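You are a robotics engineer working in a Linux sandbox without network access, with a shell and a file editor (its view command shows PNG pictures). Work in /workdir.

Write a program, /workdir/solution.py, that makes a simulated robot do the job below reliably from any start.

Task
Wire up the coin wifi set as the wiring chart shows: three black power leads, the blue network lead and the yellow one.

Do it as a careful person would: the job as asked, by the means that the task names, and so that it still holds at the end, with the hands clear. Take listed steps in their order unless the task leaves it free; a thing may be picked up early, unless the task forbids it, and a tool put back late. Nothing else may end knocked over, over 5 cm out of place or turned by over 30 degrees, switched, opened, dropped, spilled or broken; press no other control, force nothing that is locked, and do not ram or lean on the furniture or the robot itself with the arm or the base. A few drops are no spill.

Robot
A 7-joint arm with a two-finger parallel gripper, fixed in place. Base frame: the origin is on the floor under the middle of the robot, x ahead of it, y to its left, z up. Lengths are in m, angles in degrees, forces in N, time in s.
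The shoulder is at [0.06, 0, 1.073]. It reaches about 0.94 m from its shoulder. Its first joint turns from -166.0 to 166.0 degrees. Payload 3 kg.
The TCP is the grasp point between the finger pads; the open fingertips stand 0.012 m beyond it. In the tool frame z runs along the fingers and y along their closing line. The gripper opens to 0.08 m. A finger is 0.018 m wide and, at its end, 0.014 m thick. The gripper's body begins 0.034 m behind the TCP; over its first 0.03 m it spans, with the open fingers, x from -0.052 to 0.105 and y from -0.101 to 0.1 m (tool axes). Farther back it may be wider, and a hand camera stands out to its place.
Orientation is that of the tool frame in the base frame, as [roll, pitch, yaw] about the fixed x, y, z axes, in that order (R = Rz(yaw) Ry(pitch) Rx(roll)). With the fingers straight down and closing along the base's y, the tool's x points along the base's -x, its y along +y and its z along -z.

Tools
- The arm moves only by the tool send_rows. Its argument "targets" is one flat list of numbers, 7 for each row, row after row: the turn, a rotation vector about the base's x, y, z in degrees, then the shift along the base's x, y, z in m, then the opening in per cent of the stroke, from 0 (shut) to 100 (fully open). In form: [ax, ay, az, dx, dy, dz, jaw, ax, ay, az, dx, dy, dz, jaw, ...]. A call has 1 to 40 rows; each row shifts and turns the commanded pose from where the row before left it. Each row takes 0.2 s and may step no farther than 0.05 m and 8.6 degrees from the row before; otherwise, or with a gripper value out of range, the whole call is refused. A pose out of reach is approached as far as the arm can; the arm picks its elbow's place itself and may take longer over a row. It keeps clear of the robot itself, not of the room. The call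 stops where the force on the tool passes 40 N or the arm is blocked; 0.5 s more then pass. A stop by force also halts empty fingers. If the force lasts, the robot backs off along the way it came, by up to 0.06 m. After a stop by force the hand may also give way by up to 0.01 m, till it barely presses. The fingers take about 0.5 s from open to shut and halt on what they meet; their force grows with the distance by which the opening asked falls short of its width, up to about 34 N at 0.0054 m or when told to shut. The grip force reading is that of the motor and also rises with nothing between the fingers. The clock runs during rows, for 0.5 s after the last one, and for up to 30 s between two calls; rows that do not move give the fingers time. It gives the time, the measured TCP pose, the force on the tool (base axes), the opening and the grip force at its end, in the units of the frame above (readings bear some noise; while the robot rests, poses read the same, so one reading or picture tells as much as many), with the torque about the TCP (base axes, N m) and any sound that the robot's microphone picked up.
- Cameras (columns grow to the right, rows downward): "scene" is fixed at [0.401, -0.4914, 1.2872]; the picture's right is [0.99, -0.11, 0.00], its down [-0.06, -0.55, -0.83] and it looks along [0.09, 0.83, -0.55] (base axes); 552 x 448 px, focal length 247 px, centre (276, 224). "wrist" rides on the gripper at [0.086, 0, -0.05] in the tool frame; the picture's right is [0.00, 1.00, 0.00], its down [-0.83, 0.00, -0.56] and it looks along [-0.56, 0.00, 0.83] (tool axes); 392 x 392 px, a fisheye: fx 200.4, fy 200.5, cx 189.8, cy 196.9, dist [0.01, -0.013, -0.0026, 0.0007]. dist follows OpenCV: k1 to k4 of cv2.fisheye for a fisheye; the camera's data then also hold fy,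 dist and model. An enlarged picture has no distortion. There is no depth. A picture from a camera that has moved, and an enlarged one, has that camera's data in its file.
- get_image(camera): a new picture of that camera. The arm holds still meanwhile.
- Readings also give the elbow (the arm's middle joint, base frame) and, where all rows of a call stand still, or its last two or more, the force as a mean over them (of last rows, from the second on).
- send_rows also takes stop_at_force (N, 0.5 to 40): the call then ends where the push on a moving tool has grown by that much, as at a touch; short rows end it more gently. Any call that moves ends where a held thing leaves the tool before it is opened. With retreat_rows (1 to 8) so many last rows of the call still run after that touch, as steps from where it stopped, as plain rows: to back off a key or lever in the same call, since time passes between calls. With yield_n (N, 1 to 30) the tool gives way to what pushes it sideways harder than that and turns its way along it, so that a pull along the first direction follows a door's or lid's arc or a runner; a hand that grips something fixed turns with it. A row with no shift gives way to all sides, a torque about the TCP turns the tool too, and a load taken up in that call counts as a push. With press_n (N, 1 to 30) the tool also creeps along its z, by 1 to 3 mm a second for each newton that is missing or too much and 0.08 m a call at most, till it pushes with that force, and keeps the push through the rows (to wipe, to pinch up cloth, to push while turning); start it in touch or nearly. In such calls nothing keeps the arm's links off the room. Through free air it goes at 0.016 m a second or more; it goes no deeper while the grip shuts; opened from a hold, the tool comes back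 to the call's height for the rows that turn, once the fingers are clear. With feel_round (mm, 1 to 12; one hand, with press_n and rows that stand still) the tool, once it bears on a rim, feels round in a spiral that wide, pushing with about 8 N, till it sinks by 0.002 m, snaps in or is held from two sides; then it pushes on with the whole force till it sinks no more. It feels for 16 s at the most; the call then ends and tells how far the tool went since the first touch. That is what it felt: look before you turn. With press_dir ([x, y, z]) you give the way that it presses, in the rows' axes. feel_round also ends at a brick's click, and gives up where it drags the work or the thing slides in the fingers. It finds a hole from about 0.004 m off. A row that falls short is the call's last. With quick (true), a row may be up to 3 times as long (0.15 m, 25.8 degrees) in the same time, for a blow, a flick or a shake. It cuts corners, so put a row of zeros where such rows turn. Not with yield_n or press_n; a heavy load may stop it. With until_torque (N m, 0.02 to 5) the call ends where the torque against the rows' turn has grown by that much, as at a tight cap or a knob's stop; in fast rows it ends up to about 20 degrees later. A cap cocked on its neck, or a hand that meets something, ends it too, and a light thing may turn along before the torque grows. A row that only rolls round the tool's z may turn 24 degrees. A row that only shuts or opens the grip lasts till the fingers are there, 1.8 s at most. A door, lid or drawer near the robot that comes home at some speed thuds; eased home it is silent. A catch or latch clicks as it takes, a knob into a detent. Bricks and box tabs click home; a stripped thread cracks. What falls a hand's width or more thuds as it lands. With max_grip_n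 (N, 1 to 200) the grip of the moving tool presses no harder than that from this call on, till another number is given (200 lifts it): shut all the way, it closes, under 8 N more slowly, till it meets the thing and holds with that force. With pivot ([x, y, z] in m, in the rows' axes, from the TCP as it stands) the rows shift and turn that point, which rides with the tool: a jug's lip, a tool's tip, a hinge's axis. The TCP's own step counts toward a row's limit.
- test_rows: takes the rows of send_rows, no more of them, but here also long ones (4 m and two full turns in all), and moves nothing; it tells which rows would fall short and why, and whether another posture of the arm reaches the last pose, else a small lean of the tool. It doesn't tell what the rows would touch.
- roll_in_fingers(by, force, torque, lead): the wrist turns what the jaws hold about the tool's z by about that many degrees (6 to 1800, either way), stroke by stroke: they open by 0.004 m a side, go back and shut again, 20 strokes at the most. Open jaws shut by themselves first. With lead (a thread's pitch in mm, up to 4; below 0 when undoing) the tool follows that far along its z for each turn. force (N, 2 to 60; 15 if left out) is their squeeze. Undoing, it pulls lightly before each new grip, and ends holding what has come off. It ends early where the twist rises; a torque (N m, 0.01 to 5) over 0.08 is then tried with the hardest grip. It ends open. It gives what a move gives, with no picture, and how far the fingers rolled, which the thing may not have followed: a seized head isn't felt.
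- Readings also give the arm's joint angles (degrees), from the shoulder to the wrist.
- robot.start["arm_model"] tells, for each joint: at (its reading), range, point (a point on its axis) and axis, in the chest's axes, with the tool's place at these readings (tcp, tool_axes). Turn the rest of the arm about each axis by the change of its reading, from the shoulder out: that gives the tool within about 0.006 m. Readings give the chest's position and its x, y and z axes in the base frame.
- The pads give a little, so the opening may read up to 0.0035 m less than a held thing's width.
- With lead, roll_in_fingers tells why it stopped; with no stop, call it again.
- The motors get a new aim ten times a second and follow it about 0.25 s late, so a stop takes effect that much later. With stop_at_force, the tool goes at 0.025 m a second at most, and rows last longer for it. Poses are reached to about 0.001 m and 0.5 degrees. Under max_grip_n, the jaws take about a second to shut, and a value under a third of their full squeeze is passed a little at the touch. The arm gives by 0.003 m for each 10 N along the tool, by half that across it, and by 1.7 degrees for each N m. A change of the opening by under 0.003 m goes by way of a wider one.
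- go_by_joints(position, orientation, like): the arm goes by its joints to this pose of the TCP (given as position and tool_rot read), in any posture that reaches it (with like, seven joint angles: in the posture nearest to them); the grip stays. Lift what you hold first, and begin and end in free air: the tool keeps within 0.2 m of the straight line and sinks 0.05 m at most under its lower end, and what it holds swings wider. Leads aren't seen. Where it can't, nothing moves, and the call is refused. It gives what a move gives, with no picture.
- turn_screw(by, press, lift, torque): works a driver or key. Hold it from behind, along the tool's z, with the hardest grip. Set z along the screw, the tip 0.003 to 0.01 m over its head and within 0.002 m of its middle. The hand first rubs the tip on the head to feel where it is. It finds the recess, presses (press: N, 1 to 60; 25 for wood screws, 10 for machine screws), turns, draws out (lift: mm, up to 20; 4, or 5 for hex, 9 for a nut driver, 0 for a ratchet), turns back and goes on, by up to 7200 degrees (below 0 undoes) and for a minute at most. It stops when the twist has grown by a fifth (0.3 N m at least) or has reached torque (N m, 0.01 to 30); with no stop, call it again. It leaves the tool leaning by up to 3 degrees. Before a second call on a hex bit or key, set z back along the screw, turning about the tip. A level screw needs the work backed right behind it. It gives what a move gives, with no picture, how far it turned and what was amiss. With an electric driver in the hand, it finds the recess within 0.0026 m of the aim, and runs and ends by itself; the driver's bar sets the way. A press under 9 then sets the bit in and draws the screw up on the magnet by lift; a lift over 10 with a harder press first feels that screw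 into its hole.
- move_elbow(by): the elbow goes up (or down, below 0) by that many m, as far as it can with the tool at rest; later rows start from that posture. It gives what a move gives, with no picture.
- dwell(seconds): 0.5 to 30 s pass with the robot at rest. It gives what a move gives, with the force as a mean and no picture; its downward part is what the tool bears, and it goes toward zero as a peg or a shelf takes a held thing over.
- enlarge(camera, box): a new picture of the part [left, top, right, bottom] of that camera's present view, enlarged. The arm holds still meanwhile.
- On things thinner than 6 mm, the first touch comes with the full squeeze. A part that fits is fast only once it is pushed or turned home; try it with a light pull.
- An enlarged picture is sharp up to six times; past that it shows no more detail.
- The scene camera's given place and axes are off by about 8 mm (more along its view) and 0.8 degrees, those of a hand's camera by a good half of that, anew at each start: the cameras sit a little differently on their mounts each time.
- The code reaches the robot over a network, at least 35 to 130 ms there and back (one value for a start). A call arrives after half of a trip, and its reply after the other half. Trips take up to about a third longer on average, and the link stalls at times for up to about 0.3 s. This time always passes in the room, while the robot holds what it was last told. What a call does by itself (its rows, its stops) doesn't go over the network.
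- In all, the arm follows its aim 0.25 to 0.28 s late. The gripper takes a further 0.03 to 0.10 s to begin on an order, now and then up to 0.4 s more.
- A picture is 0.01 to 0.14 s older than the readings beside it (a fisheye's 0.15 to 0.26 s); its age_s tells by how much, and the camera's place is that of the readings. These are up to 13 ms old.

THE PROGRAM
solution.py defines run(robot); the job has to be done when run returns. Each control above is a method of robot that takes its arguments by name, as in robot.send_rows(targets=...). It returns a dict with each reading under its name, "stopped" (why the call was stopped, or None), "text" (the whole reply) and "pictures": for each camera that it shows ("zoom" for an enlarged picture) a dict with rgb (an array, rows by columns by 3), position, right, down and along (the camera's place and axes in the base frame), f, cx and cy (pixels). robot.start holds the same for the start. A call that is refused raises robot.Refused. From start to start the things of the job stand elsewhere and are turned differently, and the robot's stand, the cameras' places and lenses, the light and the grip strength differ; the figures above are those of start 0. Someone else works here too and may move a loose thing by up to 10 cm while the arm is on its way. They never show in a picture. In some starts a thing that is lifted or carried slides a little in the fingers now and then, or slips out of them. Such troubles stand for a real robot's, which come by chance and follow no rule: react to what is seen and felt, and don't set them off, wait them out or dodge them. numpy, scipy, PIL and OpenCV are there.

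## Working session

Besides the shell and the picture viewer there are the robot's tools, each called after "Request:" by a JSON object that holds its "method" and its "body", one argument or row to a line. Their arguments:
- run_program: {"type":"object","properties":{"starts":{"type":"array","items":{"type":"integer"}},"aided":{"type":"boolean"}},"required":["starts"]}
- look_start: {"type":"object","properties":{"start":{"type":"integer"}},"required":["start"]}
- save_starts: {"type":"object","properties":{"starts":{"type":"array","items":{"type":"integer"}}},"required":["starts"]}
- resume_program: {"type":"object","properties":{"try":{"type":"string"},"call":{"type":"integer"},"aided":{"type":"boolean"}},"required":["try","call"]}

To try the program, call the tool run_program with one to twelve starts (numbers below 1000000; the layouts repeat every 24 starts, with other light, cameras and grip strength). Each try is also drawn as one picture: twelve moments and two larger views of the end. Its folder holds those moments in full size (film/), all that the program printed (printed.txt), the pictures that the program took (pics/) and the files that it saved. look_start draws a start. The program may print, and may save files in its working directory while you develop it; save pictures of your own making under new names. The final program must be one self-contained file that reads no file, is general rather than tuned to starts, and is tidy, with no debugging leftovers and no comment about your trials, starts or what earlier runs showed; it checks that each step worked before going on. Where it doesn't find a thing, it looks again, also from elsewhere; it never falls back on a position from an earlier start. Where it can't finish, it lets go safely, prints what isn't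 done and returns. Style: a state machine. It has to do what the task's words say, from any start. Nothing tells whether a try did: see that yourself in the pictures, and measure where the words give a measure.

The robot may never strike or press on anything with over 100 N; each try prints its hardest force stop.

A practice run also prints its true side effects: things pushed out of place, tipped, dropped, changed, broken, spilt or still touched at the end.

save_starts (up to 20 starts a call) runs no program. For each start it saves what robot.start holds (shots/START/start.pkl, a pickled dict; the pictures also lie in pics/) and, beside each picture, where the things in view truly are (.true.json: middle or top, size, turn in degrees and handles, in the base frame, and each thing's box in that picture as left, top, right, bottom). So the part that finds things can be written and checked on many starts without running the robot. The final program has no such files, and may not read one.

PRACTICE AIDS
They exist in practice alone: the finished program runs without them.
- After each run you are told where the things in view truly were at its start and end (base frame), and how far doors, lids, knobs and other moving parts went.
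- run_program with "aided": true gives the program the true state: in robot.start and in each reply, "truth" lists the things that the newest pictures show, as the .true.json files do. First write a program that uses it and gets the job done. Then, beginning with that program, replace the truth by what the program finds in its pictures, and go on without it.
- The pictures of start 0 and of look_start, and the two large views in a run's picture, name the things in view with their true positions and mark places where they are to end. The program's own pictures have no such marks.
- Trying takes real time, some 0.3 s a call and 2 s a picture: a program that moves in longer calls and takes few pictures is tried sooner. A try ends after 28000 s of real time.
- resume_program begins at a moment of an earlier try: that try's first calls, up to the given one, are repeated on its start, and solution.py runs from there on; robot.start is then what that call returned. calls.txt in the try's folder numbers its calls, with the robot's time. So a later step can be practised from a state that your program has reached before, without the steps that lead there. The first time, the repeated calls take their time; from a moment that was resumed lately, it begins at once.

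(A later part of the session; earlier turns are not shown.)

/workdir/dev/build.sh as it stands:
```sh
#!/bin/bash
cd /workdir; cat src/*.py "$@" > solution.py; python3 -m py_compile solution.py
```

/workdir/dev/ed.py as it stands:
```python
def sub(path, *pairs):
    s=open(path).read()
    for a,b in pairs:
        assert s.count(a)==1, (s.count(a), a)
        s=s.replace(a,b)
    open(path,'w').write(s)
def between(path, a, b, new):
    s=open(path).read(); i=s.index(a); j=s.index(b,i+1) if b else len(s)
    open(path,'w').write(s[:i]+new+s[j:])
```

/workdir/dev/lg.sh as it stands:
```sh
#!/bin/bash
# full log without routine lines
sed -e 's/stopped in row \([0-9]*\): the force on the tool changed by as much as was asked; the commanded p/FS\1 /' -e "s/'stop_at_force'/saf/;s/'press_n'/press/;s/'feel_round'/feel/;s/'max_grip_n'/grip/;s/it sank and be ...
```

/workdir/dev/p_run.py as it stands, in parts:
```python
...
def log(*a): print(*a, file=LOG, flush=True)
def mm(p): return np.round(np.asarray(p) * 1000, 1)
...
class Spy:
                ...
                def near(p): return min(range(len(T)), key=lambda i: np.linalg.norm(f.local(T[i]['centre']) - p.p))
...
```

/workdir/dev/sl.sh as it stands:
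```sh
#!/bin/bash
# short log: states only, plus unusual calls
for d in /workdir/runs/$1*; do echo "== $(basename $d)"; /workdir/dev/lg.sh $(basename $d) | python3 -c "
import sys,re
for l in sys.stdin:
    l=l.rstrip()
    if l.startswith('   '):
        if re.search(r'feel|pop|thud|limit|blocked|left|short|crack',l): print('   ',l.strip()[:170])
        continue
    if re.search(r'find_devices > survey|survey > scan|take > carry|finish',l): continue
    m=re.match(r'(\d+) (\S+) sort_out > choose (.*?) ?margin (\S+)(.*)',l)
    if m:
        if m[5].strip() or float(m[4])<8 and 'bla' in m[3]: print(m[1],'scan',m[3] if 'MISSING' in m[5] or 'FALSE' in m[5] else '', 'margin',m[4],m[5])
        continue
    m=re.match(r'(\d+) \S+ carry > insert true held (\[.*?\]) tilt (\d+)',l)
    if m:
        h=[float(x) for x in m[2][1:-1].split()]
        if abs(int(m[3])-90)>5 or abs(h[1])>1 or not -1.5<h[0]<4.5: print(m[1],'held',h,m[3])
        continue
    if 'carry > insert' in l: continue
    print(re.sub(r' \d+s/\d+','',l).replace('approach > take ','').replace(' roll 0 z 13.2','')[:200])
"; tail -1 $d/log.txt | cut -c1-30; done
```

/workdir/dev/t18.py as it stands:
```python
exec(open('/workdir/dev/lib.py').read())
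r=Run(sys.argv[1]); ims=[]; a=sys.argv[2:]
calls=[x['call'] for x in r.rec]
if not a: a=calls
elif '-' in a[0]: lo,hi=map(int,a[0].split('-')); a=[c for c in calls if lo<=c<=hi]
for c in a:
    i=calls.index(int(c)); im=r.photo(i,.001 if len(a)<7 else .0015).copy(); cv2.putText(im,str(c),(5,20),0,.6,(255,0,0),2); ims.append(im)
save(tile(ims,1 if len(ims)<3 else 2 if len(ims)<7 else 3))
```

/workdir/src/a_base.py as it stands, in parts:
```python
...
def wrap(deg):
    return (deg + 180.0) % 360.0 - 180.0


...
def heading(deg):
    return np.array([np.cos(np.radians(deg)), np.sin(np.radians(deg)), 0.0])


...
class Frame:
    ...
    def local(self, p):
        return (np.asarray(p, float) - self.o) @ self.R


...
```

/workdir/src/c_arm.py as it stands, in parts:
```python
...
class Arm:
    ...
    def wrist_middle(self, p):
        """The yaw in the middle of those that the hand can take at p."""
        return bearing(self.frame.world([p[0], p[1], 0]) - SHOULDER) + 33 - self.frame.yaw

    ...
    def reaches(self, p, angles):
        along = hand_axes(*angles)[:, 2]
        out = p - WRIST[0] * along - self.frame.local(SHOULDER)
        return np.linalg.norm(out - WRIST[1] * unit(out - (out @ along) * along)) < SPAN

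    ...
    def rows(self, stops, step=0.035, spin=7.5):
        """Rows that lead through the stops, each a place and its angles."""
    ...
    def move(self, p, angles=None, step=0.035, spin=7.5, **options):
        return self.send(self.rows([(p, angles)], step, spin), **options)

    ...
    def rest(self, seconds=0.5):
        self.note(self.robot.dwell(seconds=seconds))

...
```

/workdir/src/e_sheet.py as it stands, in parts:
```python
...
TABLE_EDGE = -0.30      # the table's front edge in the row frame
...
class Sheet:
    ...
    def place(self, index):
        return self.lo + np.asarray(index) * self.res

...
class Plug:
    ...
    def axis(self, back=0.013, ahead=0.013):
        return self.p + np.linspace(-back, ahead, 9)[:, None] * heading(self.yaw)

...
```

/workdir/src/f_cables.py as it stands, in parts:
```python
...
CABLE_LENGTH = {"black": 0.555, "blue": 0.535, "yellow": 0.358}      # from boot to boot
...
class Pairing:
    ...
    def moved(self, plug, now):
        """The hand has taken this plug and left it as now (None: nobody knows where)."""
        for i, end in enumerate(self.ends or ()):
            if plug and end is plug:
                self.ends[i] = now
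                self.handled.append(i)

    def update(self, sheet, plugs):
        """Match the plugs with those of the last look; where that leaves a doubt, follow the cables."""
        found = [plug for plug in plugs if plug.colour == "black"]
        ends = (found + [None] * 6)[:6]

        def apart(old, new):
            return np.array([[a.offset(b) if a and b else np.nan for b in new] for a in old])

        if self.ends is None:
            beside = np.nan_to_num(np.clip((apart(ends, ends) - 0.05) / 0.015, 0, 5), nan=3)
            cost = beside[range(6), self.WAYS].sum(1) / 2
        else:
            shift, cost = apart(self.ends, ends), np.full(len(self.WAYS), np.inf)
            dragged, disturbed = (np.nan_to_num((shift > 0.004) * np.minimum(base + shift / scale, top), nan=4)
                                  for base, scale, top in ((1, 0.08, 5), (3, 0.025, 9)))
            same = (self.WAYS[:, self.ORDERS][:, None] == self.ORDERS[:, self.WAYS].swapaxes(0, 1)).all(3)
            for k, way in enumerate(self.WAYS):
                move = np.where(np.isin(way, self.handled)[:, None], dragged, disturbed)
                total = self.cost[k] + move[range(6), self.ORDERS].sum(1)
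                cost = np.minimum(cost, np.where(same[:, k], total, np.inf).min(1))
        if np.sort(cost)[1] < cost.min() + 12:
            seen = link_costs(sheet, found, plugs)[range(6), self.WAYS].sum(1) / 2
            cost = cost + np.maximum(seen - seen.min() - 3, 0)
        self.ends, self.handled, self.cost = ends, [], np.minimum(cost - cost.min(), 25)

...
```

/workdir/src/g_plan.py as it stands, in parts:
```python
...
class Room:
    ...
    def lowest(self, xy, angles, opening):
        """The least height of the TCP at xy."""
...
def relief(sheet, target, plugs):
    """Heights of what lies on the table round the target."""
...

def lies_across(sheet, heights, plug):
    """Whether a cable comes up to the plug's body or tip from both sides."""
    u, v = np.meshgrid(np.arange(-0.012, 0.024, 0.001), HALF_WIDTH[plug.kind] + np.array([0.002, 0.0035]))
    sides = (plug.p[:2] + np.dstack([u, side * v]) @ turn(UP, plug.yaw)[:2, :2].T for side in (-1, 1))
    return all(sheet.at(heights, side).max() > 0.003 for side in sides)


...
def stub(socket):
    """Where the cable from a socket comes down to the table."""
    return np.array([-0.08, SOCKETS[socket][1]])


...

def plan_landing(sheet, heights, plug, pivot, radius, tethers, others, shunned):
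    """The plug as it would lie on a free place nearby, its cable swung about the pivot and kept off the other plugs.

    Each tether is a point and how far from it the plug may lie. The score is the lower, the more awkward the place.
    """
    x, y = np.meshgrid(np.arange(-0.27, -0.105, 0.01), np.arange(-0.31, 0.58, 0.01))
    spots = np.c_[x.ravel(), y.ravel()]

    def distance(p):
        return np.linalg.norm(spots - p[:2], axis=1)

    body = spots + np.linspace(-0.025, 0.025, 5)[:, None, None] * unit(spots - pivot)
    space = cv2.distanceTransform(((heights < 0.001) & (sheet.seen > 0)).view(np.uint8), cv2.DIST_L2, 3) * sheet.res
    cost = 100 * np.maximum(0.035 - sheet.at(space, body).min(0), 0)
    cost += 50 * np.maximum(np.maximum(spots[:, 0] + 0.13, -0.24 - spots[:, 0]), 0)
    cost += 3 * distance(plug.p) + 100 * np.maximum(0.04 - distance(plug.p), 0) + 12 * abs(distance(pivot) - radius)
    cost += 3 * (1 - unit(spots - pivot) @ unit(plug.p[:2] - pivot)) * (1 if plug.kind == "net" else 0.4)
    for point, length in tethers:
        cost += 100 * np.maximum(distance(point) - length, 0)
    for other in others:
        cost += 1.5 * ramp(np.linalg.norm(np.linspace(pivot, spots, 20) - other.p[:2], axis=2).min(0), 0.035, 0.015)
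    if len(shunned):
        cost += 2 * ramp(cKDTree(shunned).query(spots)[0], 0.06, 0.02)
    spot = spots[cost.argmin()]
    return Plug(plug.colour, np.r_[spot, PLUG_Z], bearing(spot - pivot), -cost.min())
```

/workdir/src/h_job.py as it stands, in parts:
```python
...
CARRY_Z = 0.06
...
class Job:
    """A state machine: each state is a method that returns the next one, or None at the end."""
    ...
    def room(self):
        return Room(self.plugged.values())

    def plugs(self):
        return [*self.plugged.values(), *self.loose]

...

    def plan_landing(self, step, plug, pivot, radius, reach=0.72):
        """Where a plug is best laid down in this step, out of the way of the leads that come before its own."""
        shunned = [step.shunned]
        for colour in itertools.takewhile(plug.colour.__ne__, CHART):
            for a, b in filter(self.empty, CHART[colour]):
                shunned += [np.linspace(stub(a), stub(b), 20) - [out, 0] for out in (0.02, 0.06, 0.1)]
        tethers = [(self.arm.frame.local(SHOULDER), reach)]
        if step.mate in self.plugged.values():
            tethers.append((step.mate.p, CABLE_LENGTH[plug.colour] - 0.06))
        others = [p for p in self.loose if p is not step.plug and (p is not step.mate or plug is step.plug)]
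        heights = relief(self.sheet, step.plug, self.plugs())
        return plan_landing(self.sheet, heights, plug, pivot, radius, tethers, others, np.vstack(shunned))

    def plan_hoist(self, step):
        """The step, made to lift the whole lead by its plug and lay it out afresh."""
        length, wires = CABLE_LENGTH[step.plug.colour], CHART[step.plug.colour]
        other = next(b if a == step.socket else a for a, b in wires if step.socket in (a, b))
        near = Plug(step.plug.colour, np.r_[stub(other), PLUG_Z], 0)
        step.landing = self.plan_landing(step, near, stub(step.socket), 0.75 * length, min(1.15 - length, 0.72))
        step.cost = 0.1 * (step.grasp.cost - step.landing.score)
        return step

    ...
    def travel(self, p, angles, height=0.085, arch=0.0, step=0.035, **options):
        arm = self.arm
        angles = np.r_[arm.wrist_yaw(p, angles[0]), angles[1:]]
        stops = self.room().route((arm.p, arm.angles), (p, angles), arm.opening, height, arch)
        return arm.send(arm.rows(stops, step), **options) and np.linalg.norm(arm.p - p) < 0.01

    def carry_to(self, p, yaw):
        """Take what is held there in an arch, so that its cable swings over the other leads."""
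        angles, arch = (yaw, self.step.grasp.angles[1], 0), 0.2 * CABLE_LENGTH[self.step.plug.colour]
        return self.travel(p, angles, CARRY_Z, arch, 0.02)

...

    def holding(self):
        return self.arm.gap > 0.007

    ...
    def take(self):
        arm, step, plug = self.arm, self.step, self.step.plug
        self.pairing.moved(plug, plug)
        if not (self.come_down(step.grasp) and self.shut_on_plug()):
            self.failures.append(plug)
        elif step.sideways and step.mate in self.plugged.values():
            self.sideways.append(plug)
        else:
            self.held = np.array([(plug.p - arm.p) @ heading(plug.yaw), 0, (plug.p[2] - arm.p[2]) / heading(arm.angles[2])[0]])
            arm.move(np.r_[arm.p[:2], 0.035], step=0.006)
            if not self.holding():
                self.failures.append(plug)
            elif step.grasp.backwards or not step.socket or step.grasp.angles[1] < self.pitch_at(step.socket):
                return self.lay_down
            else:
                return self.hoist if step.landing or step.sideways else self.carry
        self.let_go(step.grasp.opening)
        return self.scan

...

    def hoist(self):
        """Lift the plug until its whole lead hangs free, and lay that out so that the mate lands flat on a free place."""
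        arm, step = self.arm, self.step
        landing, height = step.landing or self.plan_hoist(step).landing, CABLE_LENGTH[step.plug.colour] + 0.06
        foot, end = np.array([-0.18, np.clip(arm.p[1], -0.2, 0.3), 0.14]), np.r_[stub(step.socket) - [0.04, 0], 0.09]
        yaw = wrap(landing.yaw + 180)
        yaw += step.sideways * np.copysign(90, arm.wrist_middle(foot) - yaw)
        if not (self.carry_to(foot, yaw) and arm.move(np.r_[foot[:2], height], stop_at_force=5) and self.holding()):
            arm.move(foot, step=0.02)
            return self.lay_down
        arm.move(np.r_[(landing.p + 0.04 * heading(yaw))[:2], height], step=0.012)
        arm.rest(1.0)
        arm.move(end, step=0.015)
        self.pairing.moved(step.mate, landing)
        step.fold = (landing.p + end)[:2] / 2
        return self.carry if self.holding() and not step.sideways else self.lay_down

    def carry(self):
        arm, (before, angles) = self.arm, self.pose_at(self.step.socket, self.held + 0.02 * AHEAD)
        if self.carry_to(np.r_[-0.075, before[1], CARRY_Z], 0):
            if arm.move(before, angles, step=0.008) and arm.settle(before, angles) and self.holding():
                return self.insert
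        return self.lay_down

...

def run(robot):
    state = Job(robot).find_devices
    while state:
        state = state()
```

View /workdir/v/a.png

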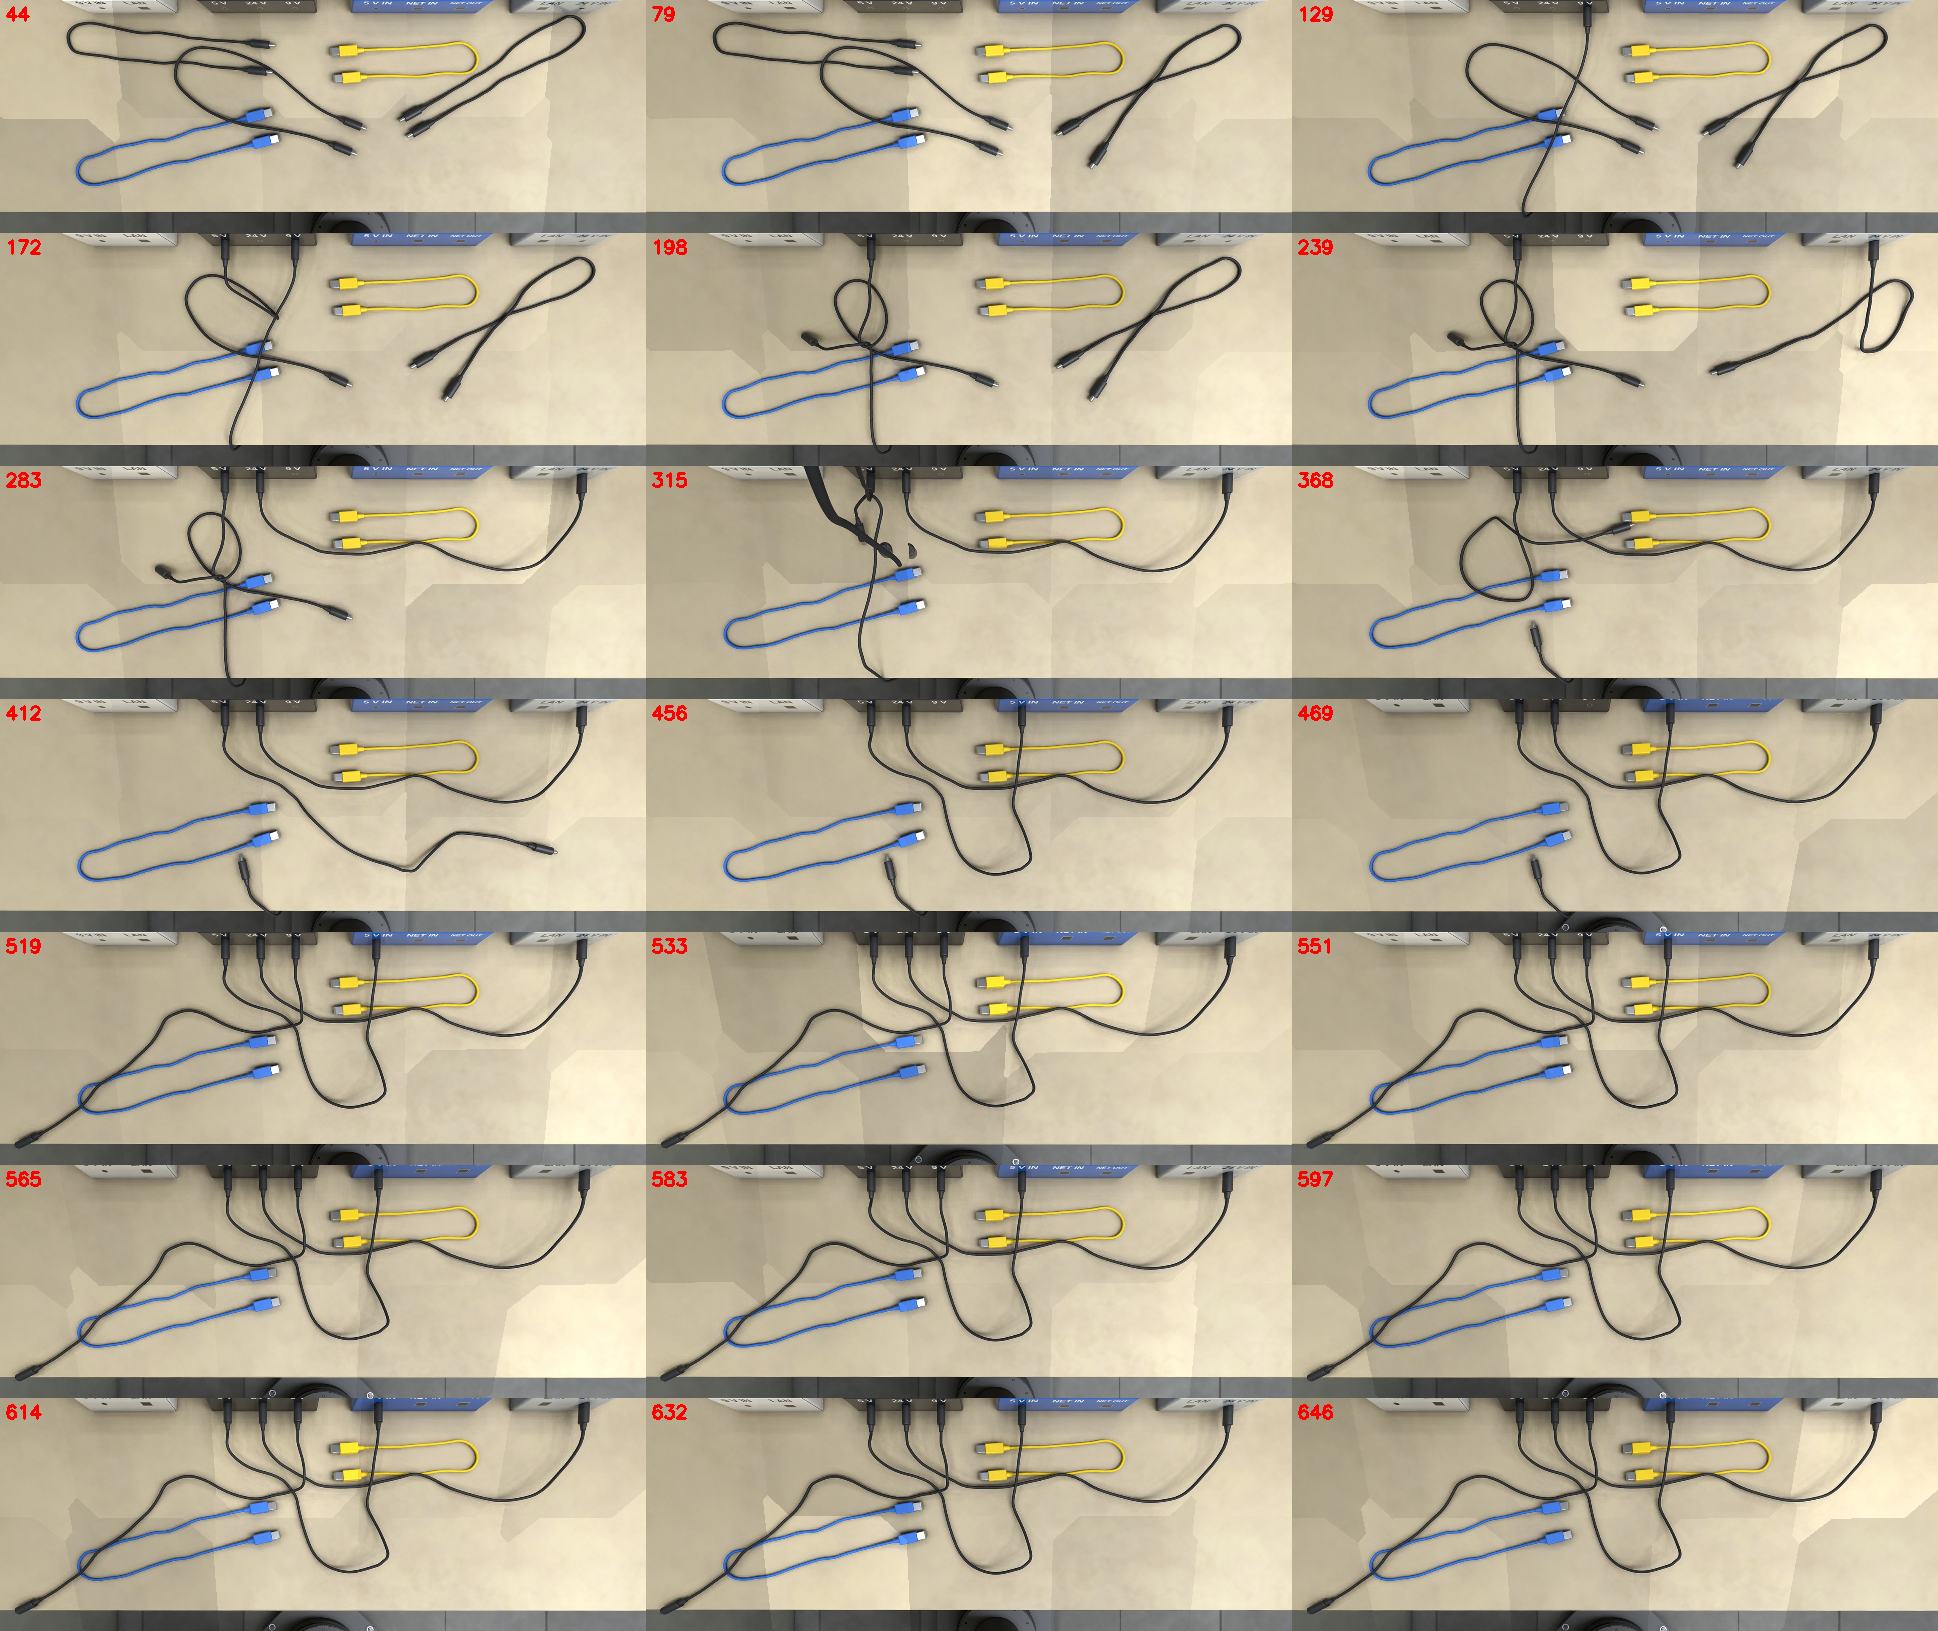

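```bash
cd /workdir && cat dev/p_x8.py | head -40; cat > dev/p_x9.py <<'EOF'

def resume(job):
    arm = job.arm; send0 = arm.send; hoist0 = job.hoist
    def report(tag):
        out = arm.robot.get_image(camera='scene'); arm.robot.pics -= 0
        f = arm.frame
        T = [t for t in out['truth'] if 'power plug' in t['name']]
        log('   @', tag, mm(arm.p), arm.angles.round(), [(mm(f.local(t['centre'])).round().tolist(), t['tilt']) for t in T if t['centre'][2] > .75 or t['centre'][2] < .74], arm.robot.pics)
    def send(rows, **o):
        for k in range(0, len(rows), 5):
            ok = send0(rows[k:k + 5], **o); report('')
            if not ok: return False
        return True
    def hoist():
        arm.send = send; hoist0(); raise SystemError('done')
    hoist.__name__ = 'hoist'; job.hoist = hoist
EOF
dev/build.sh dev/p_run.py dev/p_x9.py
```

```text
def scene(job, tag):
    arm = job.arm; arm.rest(1.0)
    arm.robot.r.enlarge(camera='scene', box=[130, 0, 400, 270]); arm.robot.pics += 1; arm.robot.n += 1
    log('scene', tag, arm.robot.pics, mm(arm.p), arm.angles, arm.force, arm.reply['joint angles'])
def hoist(job):
    arm, step = job.arm, job.step; L = CABLE_LENGTH[step.plug.colour]
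    f = fold([step.plug]); stub = np.array([-0.08, SOCKETS[step.socket][1]])
    far = Plug(step.plug.colour, np.r_[f, PLUG_Z], 0); job.step = Step(0, None, far, None, step.grasp)
    laid = job.plan_landing(stub, 0.7 * L); job.step = step
    log('fold', mm(f), 'laid', pl(laid))
    arm.move(np.r_[min(arm.p[0], -0.1), arm.p[1], 0.08], step=0.02)
    arm.move(np.r_[np.clip(f[0], -0.2, -0.15), (f[1] + arm.p[1]) / 2, 0.3], (arm.angles[0], 0, 0), step=0.02); scene(job, 'half')
    arm.move(np.r_[arm.p[:2], L + 0.06], step=0.02); scene(job, 'top')
    yaw = laid.yaw + 180
    arm.move(np.r_[(laid.p + 0.05 * heading(yaw))[:2], L + 0.06], (arm.wrist_yaw(laid.p, yaw), 0, 0), step=0.015); scene(job, 'over')
    arm.move(np.r_[(arm.p[:2] + stub) / 2, L / 2], step=0.02); scene(job, 'down')
    arm.move(np.r_[stub - [0.03, 0], 0.08], (0, 0, 0), step=0.02); scene(job, 'low')
    return job.carry
def resume(job):
    plan = ['hoist', 'pinch blue 0', 'pinch yellow 1', 'pinch black 0', 'hoist yellow']
    take = job.take
    def choose():
        if not plan: return None
        what = plan.pop(0).split()
        if what[0] == 'hoist':
            c = what[1] if what[1:] else 'black'
            opts = [(p, m, w) for pair, w in job.share_out(c) for p, m in (pair, pair[::-1]) if p in job.loose and m in job.loose and job.plan_grasp(p)]
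            p, m, w = max(opts, key=lambda o: o[1].p[0])
            job.step = Step(0, None, p, m, job.plan_grasp(p), w[0])
            def take2():
                s = take(); job.take = take
                if s == job.carry:
                    def up(): return hoist(job)
                    return up
                return s
            job.take = take2
            return job.approach
        opts = [job.plan_pinch(p, m) for pair in job.pairs(what[1]) for p, m in (pair, pair[::-1]) if p in job.loose]
        opts = sorted([o for o in opts if o], key=lambda o: o.grasp.cost)
```

Request:
{"method": "run_program", "body": {
  "starts": [31,32],
  "aided": true
}}

```text
start 31: the program ran to its end; ended at 189 s after 144 calls; force stops 0; side effects: lead power a a is still touched; picture: runs/020_start31/film.png
truly, at the start (base frame, m): power lead middle [0.143, 0.647, 0.744]; power plug middle [0.243, 0.526, 0.746], turned -143.0 degrees; power plug middle [0.275, 0.55, 0.746], turned -143.0 degrees; power lead middle [0.377, 0.293, 0.744]; power plug middle [0.221, 0.351, 0.746], turned 58.0 degrees; power plug middle [0.244, 0.372, 0.746], turned 69.0 degrees; power lead middle [-0.047, 0.552, 0.742]; power plug middle [0.067, 0.438, 0.746], turned -128.0 degrees; power plug middle [0.092, 0.47, 0.746], turned -128.0 degrees; blue network lead middle [0.118, 0.609, 0.742]; blue network plug middle [0.188, 0.467, 0.746], turned -146.0 degrees; blue network plug middle [0.222, 0.489, 0.746], turned -146.0 degrees; yellow network lead middle [0.343, 0.332, 0.743]; yellow network plug middle [0.276, 0.421, 0.746], turned 22.0 degrees; yellow network plug middle [0.312, 0.446, 0.746], turned 29.0 degrees
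truly, at the end (base frame, m): power lead middle [0.129, 0.36, 0.677]; power plug middle [0.127, 0.566, 0.82], turned 22.0 degrees; power plug middle [0.12, 0.309, 0.419], turned 83.0 degrees; power lead middle [0.413, 0.23, 0.756]; power plug middle [0.22, 0.33, 0.746], turned -123.0 degrees; power plug middle [0.562, 0.282, 0.766], turned -45.0 degrees; power lead middle [-0.048, 0.551, 0.742]; power plug middle [0.067, 0.437, 0.746], turned -124.0 degrees; power plug middle [0.092, 0.47, 0.746], turned -128.0 degrees; blue network lead middle [0.118, 0.608, 0.742]; blue network plug middle [0.188, 0.467, 0.746], turned -147.0 degrees; blue network plug middle [0.221, 0.488, 0.746], turned -148.0 degrees; yellow network lead middle [0.343, 0.332, 0.743]; yellow network plug middle [0.276, 0.421, 0.746], turned 22.0 degrees; yellow network plug middle [0.312, 0.446, 0.746], turned 29.0 degrees; wiring chart middle [0.306, 0.91, 0.873], turned -48.0 degrees
CRASH hoist
plugged 1 tries [1, 0, 1, 0, 0]

start 32: the program ran to its end; ended at 162 s after 134 calls; force stops 0; side effects: lead power a b is still touched; picture: runs/020_start32/film.png
truly, at the start (base frame, m): power lead middle [0.56, 0.326, 0.742]; power plug middle [0.523, 0.169, 0.746], turned 174.0 degrees; power plug middle [0.563, 0.165, 0.746], turned 174.0 degrees; power lead middle [0.53, -0.206, 0.742]; power plug middle [0.436, -0.074, 0.746], turned 30.0 degrees; power plug middle [0.459, -0.062, 0.746], turned 29.0 degrees; power lead middle [0.488, 0.179, 0.745]; power plug middle [0.407, 0.042, 0.746], turned 158.0 degrees; power plug middle [0.445, 0.027, 0.746], turned 158.0 degrees; blue network lead middle [0.399, 0.317, 0.742]; blue network plug middle [0.418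, 0.16, 0.746], turned -166.0 degrees; blue network plug middle [0.457, 0.169, 0.746], turned -166.0 degrees; yellow network lead middle [0.539, -0.079, 0.743]; yellow network plug middle [0.513, 0.031, 0.746], turned 4.0 degrees; yellow network plug middle [0.553, 0.035, 0.746], turned 3.0 degrees
truly, at the end (base frame, m): power lead middle [0.347, 0.262, 0.682]; power plug middle [0.302, 0.289, 0.428], turned 149.0 degrees; power plug middle [0.49, 0.108, 0.818], turned -160.0 degrees; power lead middle [0.517, -0.219, 0.743]; power plug middle [0.436, -0.074, 0.746], turned 30.0 degrees; power plug middle [0.404, -0.12, 0.746], turned 55.0 degrees; power lead middle [0.493, 0.178, 0.745]; power plug middle [0.409, 0.043, 0.746], turned 154.0 degrees; power plug middle [0.445, 0.027, 0.746], turned 158.0 degrees; blue network lead middle [0.399, 0.317, 0.742]; blue network plug middle [0.418, 0.16, 0.746], turned -166.0 degrees; blue network plug middle [0.456, 0.169, 0.746], turned -165.0 degrees; yellow network lead middle [0.539, -0.079, 0.743]; yellow network plug middle [0.513, 0.031, 0.746], turned 4.0 degrees; yellow network plug middle [0.553, 0.035, 0.746], turned 3.0 degrees; wiring chart middle [0.837, 0.376, 0.873], turned -90.0 degrees
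CRASH hoist
plugged 0 tries [2, 1, 0, 0, 0]
```

```bash
cd /workdir && for s in 31 32; do grep -a '@' runs/020_start$s/log.txt | cut -c1-170 | tail -24; done; ls runs/020_start31/pics | tail -3
```

```text
   @  [-80.8 166.7  94.2] [-78.   0.   7.] [([-79.0, 165.0, 83.0], 90), ([-13.0, -233.0, 25.0], 91)] 45
   @  [-104.3  166.   134.3] [-43.   0.   6.] [([-102.0, 166.0, 124.0], 90), ([-13.0, -233.0, 25.0], 91)] 46
   @  [-127.6  166.2  151.2] [-9.  0.  4.] [([-125.0, 167.0, 140.0], 90), ([-13.0, -233.0, 25.0], 91)] 47
   @  [-150.7  165.3  168. ] [26. -0.  2.] [([-150.0, 167.0, 156.0], 90), ([-13.0, -233.0, 25.0], 91)] 48
   @  [-175.   165.5  144.2] [60.  0.  0.] [([-174.0, 167.0, 133.0], 90), ([-13.0, -233.0, 25.0], 91)] 49
   @  [-179.6  165.1  139.2] [67.  0. -0.] [([-179.0, 167.0, 128.0], 90), ([-13.0, -233.0, 25.0], 91)] 50
   @  [-179.9  167.1  308.1] [67.  0. -0.] [([-179.0, 168.0, 297.0], 90), ([-13.0, -233.0, 25.0], 91)] 51
   @  [-180.1  166.8  477.9] [67.  0. -0.] [([-179.0, 168.0, 466.0], 93), ([-13.0, -233.0, 25.0], 91)] 52
   @  [-180.1  167.8  614.6] [67.  0. -0.] [([-179.0, 170.0, 603.0], 93), ([-142.0, 114.0, 46.0], 7), ([-13.0, -233.0, 25.0], 91)] 53
   @  [-190.2  110.6  614.4] [67.  0. -0.] [([-190.0, 112.0, 603.0], 93), ([-263.0, 30.0, 47.0], 7), ([-13.0, -233.0, 25.0], 91)] 54
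   @  [-200.5   52.9  615.4] [67.  0. -0.] [([-200.0, 54.0, 604.0], 93), ([-278.0, -3.0, 47.0], 9), ([-13.0, -233.0, 25.0], 91)] 55
   @  [-212.4   -4.7  614.9] [67.  0. -0.] [([-212.0, -3.0, 603.0], 93), ([-200.0, -40.0, 44.0], 7), ([-13.0, -233.0, 25.0], 91)] 56
   @  [-222.3  -62.   615. ] [67.  0. -0.] [([-222.0, -61.0, 604.0], 93), ([-217.0, -122.0, 44.0], 4), ([-13.0, -233.0, 25.0], 91)] 57
   @  [-223.9  -72.9  614.8] [67.  0. -0.] [([-223.0, -71.0, 603.0], 93), ([-229.0, -123.0, 43.0], 5), ([-13.0, -233.0, 25.0], 91)] 58
   @  [-211.3  -32.7  554.1] [67.  0. -0.] [([-211.0, -31.0, 543.0], 93), ([-273.0, -106.0, 19.0], 35), ([-13.0, -233.0, 25.0], 91)] 59
   @  [-200.1    8.2  493.8] [67.  0. -0.] [([-199.0, 10.0, 482.0], 93), ([-265.0, -103.0, 10.0], 67), ([-13.0, -233.0, 25.0], 91)] 60
   @  [-188.    47.7  431.3] [67.  0. -0.] [([-188.0, 49.0, 419.0], 93), ([-317.0, 18.0, -129.0], 7), ([-13.0, -233.0, 25.0], 91)] 61
   @  [-175.4   88.2  371.2] [67.  0. -0.] [([-175.0, 90.0, 359.0], 93), ([-302.0, 18.0, -183.0], 5), ([-13.0, -233.0, 25.0], 91)] 62
   @  [-164.9  128.5  309.8] [67.  0. -0.] [([-164.0, 130.0, 298.0], 93), ([-311.0, 37.0, -231.0], 6), ([-13.0, -233.0, 25.0], 91)] 63
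   @  [-151.7  168.4  249.3] [67.  0. -0.] [([-151.0, 170.0, 238.0], 93), ([-299.0, 76.0, -280.0], 5), ([-13.0, -233.0, 25.0], 91)] 64
   @  [-140.1  209.2  188.1] [67.  0. -0.] [([-139.0, 211.0, 177.0], 93), ([-299.0, 97.0, -315.0], 5), ([-13.0, -233.0, 25.0], 91)] 65
   @  [-127.2  248.8  127.6] [67.  0. -0.] [([-127.0, 250.0, 116.0], 93), ([-303.0, 95.0, -324.0], 6), ([-13.0, -233.0, 25.0], 91)] 66
   @  [-120.1  273.2   90.7] [67.  0. -0.] [([-120.0, 276.0, 79.0], 93), ([-306.0, 99.0, -322.0], 5), ([-13.0, -233.0, 25.0], 91)] 67
   @  [-69.8 230.3 105.9] [-93.  -0.   7.] [([-69.0, 230.0, 95.0], 90)] 45
   @  [-129.6  230.5  165.2] [-80.  -0.   3.] [([-129.0, 230.0, 154.0], 90)] 46
   @  [-177.7  233.4  142.1] [-70.  -0.   0.] [([-178.0, 233.0, 131.0], 90)] 47
   @  [-182.2  229.7  309.1] [-70.  -0.   0.] [([-182.0, 229.0, 298.0], 90)] 48
   @  [-180.6  228.8  477.2] [-70.  -0.   0.] [([-180.0, 228.0, 466.0], 90)] 49
   @  [-181.   228.5  613.9] [-70.  -0.   0.] [([-228.0, 281.0, 45.0], 4), ([-181.0, 228.0, 602.0], 90)] 50
   @  [-186.8  286.6  615.7] [-70.  -0.   0.] [([-215.0, 352.0, 46.0], 1), ([-187.0, 286.0, 604.0], 90)] 51
   @  [-192.   346.6  615.3] [-70.  -0.   0.] [([-201.0, 428.0, 46.0], 1), ([-192.0, 346.0, 604.0], 90)] 52
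   @  [-197.9  404.3  613.6] [-70.  -0.   0.] [([-197.0, 497.0, 45.0], 3), ([-198.0, 404.0, 602.0], 90)] 53
   @  [-200.8  463.6  614.3] [-70.  -0.   0.] [([-194.0, 562.0, 47.0], 3), ([-201.0, 463.0, 603.0], 90)] 54
   @  [-206.   522.6  614.3] [-70.  -0.   0.] [([-207.0, 615.0, 46.0], 3), ([-206.0, 522.0, 603.0], 90)] 55
   @  [-196.3  481.7  554.7] [-70.   0.  -0.] [([-236.0, 575.0, 19.0], 31), ([-197.0, 481.0, 543.0], 90)] 56
   @  [-188.4  441.9  493. ] [-70.   0.  -0.] [([-228.0, 565.0, 10.0], 67), ([-189.0, 441.0, 481.0], 90)] 57
   @  [-177.8  401.1  431.1] [-70.   0.  -0.] [([-315.0, 410.0, -116.0], 17), ([-178.0, 400.0, 420.0], 90)] 58
   @  [-167.2  360.   370.1] [-70.  -0.   0.] [([-322.0, 429.0, -176.0], 5), ([-167.0, 359.0, 358.0], 90)] 59
   @  [-156.8  321.   311. ] [-70.  -0.   0.] [([-318.0, 412.0, -223.0], 4), ([-157.0, 320.0, 299.0], 90)] 60
   @  [-146.1  281.7  249.8] [-70.  -0.   0.] [([-304.0, 392.0, -268.0], 3), ([-146.0, 281.0, 238.0], 90)] 61
   @  [-136.6  239.4  186.3] [-70.  -0.   0.] [([-308.0, 372.0, -305.0], 2), ([-136.0, 239.0, 175.0], 90)] 62
   @  [-127.2  199.5  127. ] [-70.  -0.   0.] [([-305.0, 365.0, -314.0], 3), ([-127.0, 199.0, 115.0], 90)] 63
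   @  [-120.5  175.2   88.7] [-70.  -0.   0.] [([-309.0, 356.0, -313.0], 2), ([-121.0, 174.0, 77.0], 90)] 64
159_scene.png
161_scene.json
161_scene.png
```

```bash
cd /workdir && dev/sl.sh 019_start25 | sed 's/scan .* margin/scan margin/' | cut -c1-130;  dev/sl.sh 019_start33 | sed 's/scan .* margin/scan margin/' | cut -c1-130 | tail -22; python3 dev/t18.py 019_start25 200-700
```

```text
== 019_start25
49 bla(-131,30,97|0.56) -> aerial 24 V cost 0.1 
92 pinch > choose bla(-94,214,-86|0.76) s 156 at [-110.6  397.5] gap 0.014
102 pinch > shift bla(-94,214,-86|0.76) s 177 at [-113.9  418.3] gap 0.0036
111 shift > scan to bla(-160,140,-107|-1.16) at [-103.5  331.6]
128 bla(-161,145,-98|0.64) -> hub 5 V cost 0.1 
136 take > hoist gap 0.0109 held [ 1.5  0.  -6.6]
144 hoist > carry landing bla(-240,-110,-113|-0.80)
176 approach > choose bla(-156,267,-86|0.66) -> modem 9 V cost 0.9  PITCH 13 roll 0 z 14.9
181 bla(-165,-31,84|0.46) -> hub 24 V cost 0.1 
231 pinch > shift bla(-149,-34,-69|0.54) s 48 at [-177.7   32.6] gap 0.0039
237 shift > scan to bla(-200,-60,-73|-0.23) at [-221.9    8.4]
254 bla(-195,-59,-74|0.54) -> timer 5 V cost 0.1 
296 bla(-196,264,-86|0.62) -> modem 9 V cost 3.6  PITCH 13 roll -4 z 17.3
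339 bla(-157,274,-82|0.64) -> hub 9 V cost 0.1 
378 blu(-60,106,-83|0.97) -> modem LAN cost 3.7  PITCH 5 roll 4 z 17.6
387 take > scan gap 0.0801 held [ 2.4  0.  -7.1]
404 pinch > choose blu(-100,103,-79|0.75) s 132 at [-117.8  258.7] gap 0.0139
416 pinch > shift blu(-100,103,-79|0.75) s 153 at [-121.8  279.3] gap 0.0036
424 shift > scan to blu(-160,100,-109|-0.30) at [-102.4  268.7]
441 blu(-168,110,-98|0.97) -> modem LAN cost 0.4  PITCH 5 roll 0 z 13.9
451 take > hoist gap 0.0142 held [ 4.1  0.  -7.9]
459 hoist > carry landing blu(-200,10,-108|-0.54)
468 held [5.9, -0.6, -8.2] 93
    470 send {press: 18, feel: 4} [-18.7 390.3  34.2] F [-0.4 -0.1  0.5] 0.0146 stopped in row 10: sank  snap
492 yel(-89,20,104|0.90) -> None cost 2.0  roll -4 z 16.4
501 take > lay_down gap 0.0142 held [  1.8   0.  -10.8]
506 lay_down > scan to yel(-190,-60,145|-1.19) at [-190.9  -59.3]
524 blu(-119,206,-15|1.01) -> timer NET IN cost 3.3  roll 0 z 16.6
564 yel(-51,30,98|0.94) -> timer NET OUT cost 3.6  roll -8 z 16.4
600 scan margin 18.1  RAISED [([-16.6, -2.0, 26.2], 89)]
604 yel(-192,-55,140|0.78) -> aerial LAN cost 0.1 
622 held [4.6, 0.2, -6.2] 91
641 scan margin 18.1  RAISED [([-16.6, -2.0, 26.2], 89)]
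641 862s/1246 finish > None 
173 scan margin 5.9 
173 choose > unplug
    183 send {} [-49.3 450.4  32.1] F [-0.4  0.4  0.4] 0.0105  pop
183 unplug > hoist
190 hoist > carry landing bla(-190,50,-105|-1.10)
199 held [5.1, 0.4, -6.7] 90
222 bla(-246,-36,-101|0.56) -> hub 9 V cost 0.1 
265 bla(-230,130,-97|0.73) -> hub 5 V cost 0.1 
307 bla(-267,141,-97|0.58) -> timer 5 V cost 0.3 
344 blu(-212,167,-107|0.90) -> modem LAN cost 0.6 
395 pinch > shift blu(-101,80,-73|0.77) s 36 at [-128.7  134. ] gap 0.0038
401 shift > scan to blu(-200,60,-89|-0.63) at [-201.3  120.2]
419 yel(-99,12,78|0.90) -> None cost 1.7  roll -4 z 15.5
426 take > lay_down gap 0.014 held [ 2.3  0.  -9.9]
431 lay_down > scan to yel(-240,-10,122|-1.34) at [-239.5  -10.7]
449 blu(-224,64,-125|0.94) -> timer NET IN cost 0.8 
491 yel(-241,-8,139|0.80) -> timer NET OUT cost 0.1 
499 take > hoist gap 0.0141 held [ 3.3  0.  -7.2]
506 hoist > carry landing yel(-130,-310,-101|-0.65)
515 held [5.5, 0.1, -7.5] 90
539 yel(-124,-307,-63|0.71) -> aerial LAN cost 0.1 
573 834s/1032 finish > None 
```

View /workdir/v/a.png

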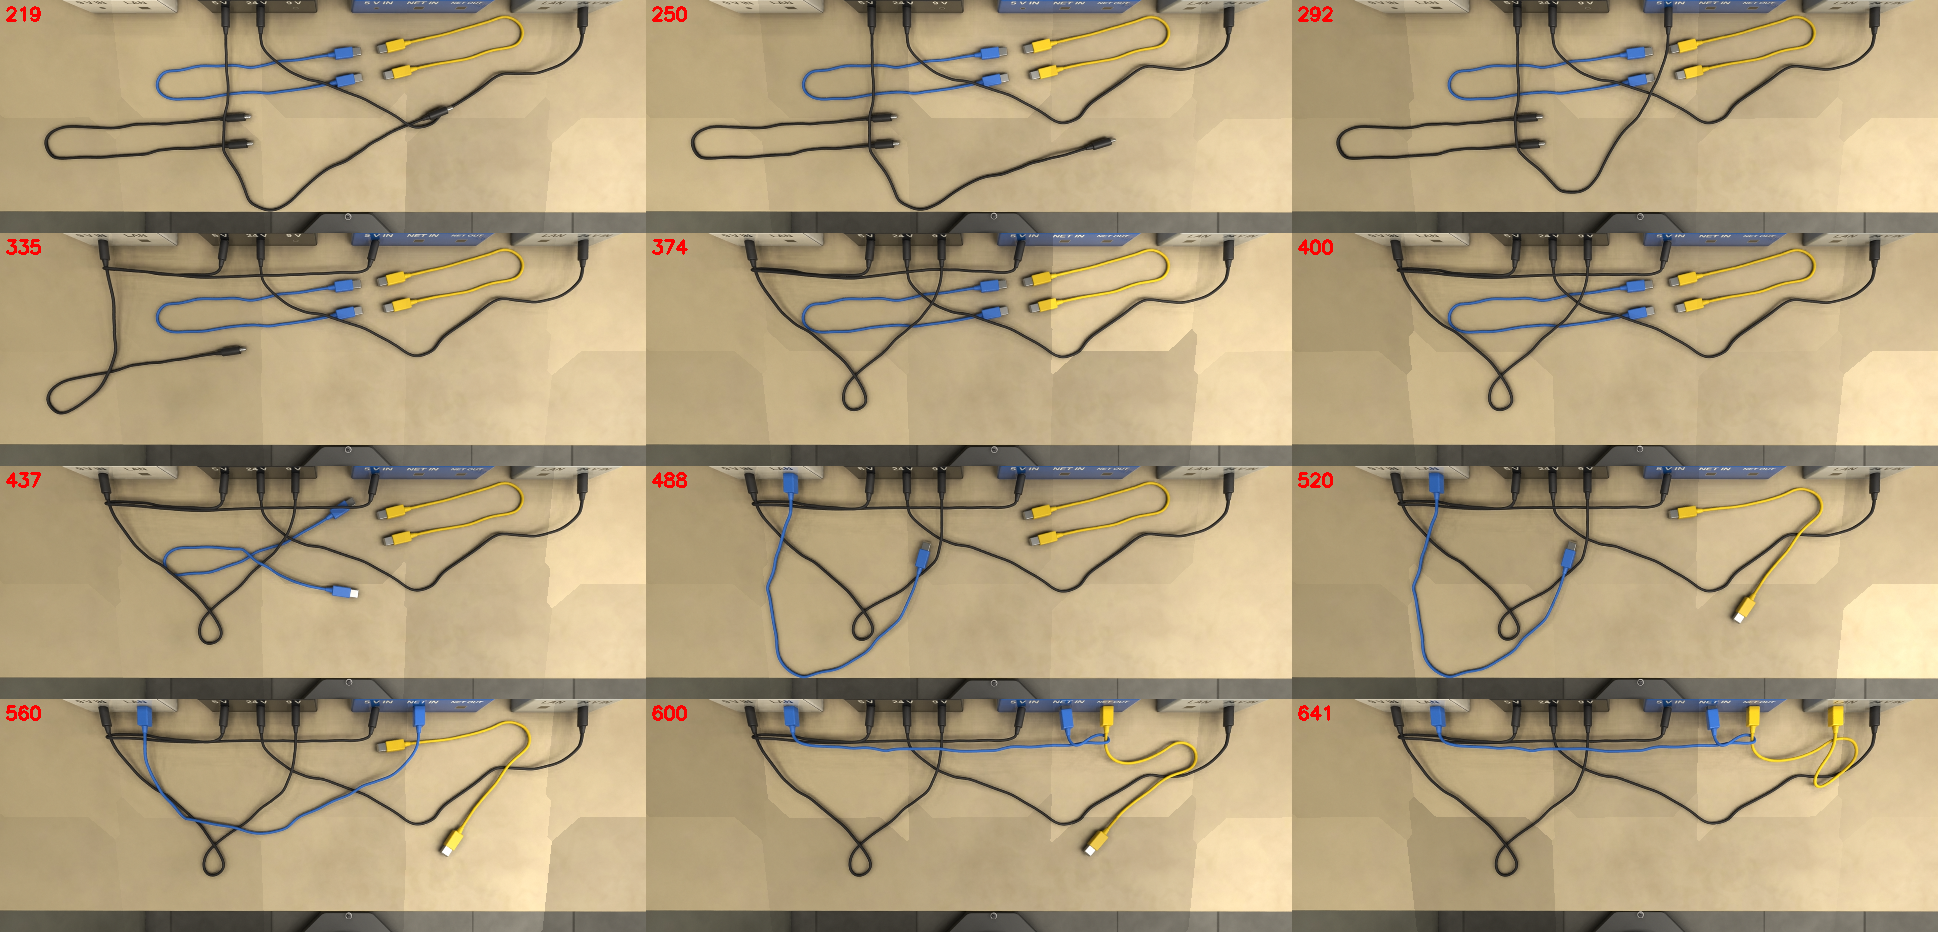

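```bash
cd /workdir && cat > dev/tmp.py <<'EOF'
exec(open('/workdir/dev/ed.py').read())
sub('/workdir/src/f_cables.py',
("""            dragged, disturbed = (np.nan_to_num((shift > 0.004) * np.minimum(base + shift / scale, top), nan=4)
                                  for base, scale, top in ((1, 0.08, 5), (3, 0.025, 9)))
""","""            lost, fixed = np.moveaxis([[(bool(a) != bool(b), a in plugs and a is not b) for b in ends] for a in self.ends], 2, 0)
            dragged, disturbed = (np.nan_to_num((shift > 0.004) * np.minimum(base + shift / scale, top)) + (top - 1) * lost + 25 * fixed
                                  for base, scale, top in ((1, 0.08, 5), (3, 0.025, 9)))
"""))
sub('/workdir/src/g_plan.py',
('''def lies_across(sheet, heights, plug):
    """Whether a cable comes up to the plug's body or tip from both sides."""
    u, v = np.meshgrid(np.arange(-0.012, 0.024, 0.001),''','''def lies_across(sheet, heights, plug, start, end):
    """Whether a cable comes up from both sides to this stretch of the plug's axis."""
    u, v = np.meshgrid(np.arange(start, end, 0.001),'''),
("lies_across(sheet, heights, plug)\n","lies_across(sheet, heights, plug, -0.012, 0.024)\n"),
("""    cost += 50 * np.maximum(np.maximum(spots[:, 0] + 0.13, -0.24 - spots[:, 0]), 0)
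""","""    cost += 50 * np.maximum(np.maximum(spots[:, 0] + 0.13, TABLE_EDGE + margin - spots[:, 0]), 0)
"""),
("def plan_landing(sheet, heights, plug, pivot, radius, tethers, others, shunned):","def plan_landing(sheet, heights, plug, pivot, radius, margin, tethers, others, shunned):"),
("    Each tether is a point and how far from it the plug may lie. The score is the lower, the more awkward the place.",
 "    The margin is kept from the table's edge, and each tether is a point and how far from it the plug may lie.\n    The score is the lower, the more awkward the place."))
sub('/workdir/src/h_job.py',
("def plan_landing(self, step, plug, pivot, radius, reach=0.72):","def plan_landing(self, step, plug, pivot, radius, margin=0.06, reach=0.72):"),
("pivot, radius, tethers, others,","pivot, radius, margin, tethers, others,"),
("""        step.landing = self.plan_landing(step, near, stub(step.socket), 0.75 * length, min(1.15 - length, 0.72))
""","""        pivot, margin = stub(step.socket) - [0.06, 0], 0.12 if near.kind == "power" else 0.08
        step.landing = self.plan_landing(step, near, pivot, 0.82 * length, margin, min(1.15 - length, 0.72))
"""),
("""            if not self.holding():
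                self.failures.append(plug)
            elif step.grasp.backwards""","""            if lies_across(self.sheet, relief(self.sheet, plug, self.plugs()), plug, -0.09, -0.012):
                self.shed()
            if not self.holding():
                self.failures.append(plug)
            elif step.grasp.backwards"""),
("""    def holding(self):""","""    def shed(self):
        \"\"\"Tip the held plug's tail down, so that a cable that lies across it slides off.\"\"\"
        arm, sign = self.arm, -1 if self.step.grasp.backwards else 1
        p = np.r_[min(arm.p[0], -0.1), arm.p[1], 0.12]
        for pitch in (55, 40, 25):
            angles = (arm.angles[0], sign * pitch, 0)
            if arm.reaches(p, angles) and self.room().lowest(p, angles, arm.gap) < p[2] - 0.01:
                self.travel(p, angles, CARRY_Z, step=0.015)
                return arm.rest(1.0)

    def holding(self):"""))
between('/workdir/src/h_job.py',"    def hoist(self):","    def carry(self):",'''    def hoist(self):
        """Lift the plug until its whole lead hangs free, and trail that out so that the mate lies flat on a free place."""
        arm, step, length = self.arm, self.step, CABLE_LENGTH[self.step.plug.colour]
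        landing, height = step.landing or self.plan_hoist(step).landing, length + 0.06
        foot, end = np.array([-0.17, np.clip(arm.p[1], -0.2, 0.3), 0.14]), landing.p - 0.8 * length * heading(landing.yaw)
        end = np.array([min(end[0], -0.12), end[1], 0.55 * height])
        yaw = wrap(landing.yaw + 180)
        yaw += step.sideways * np.copysign(90, arm.wrist_middle(foot) - yaw)
        if not (self.carry_to(foot, yaw) and arm.move(np.r_[foot[:2], height], stop_at_force=5) and self.holding()):
            arm.move(foot, step=0.02)
            return self.lay_down
        arm.move(np.r_[(landing.p + 0.06 * heading(yaw))[:2], height], step=0.012)
        arm.rest(3.0)
        arm.move(end, step=0.012)
        self.pairing.moved(step.mate, landing)
        step.fold = (landing.p + end)[:2] / 2
        return self.carry if self.holding() and not step.sideways else self.lay_down

''')
sub('/workdir/dev/p_x9.py',("""        arm.send = send; hoist0(); raise SystemError('done')""","""        arm.send = send; s = hoist0(); s = s(); arm.send = send0; job.choose = stop; return s
    def stop(): return None"""),("len(rows), 5)","len(rows), 8)"),("k + 5","k + 8"))
sub('/workdir/dev/p_run.py',("def run(robot):","_shed = Job.shed\ndef shed(job): _shed(job); log('      SHED', mm(job.arm.p), job.arm.angles)\nJob.shed = shed\ndef run(robot):"))
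sub('/workdir/dev/sl.sh',("r'feel|","r'SHED|feel|"))
EOF
python3 dev/tmp.py; dev/build.sh dev/p_run.py dev/p_x9.py; python3 dev/t22.py 019_start31 44 | tail -2;  python3 dev/t22.py 019_start32 79 | tail -2; python3 dev/t22.py 019_start41 110 | tail -2
```

```text
=> bla(-66,165,-98|0.71) hub 5 V bla(-170,-220,-93|-3.77)
10.0s
=> bla(-46,230,-96|0.72) modem 9 V bla(-130,20,-89|-2.39)
12.3s
=> bla(-191,293,-82|0.65) hub 5 V bla(-180,-160,-95|-4.82)
13.1s
```

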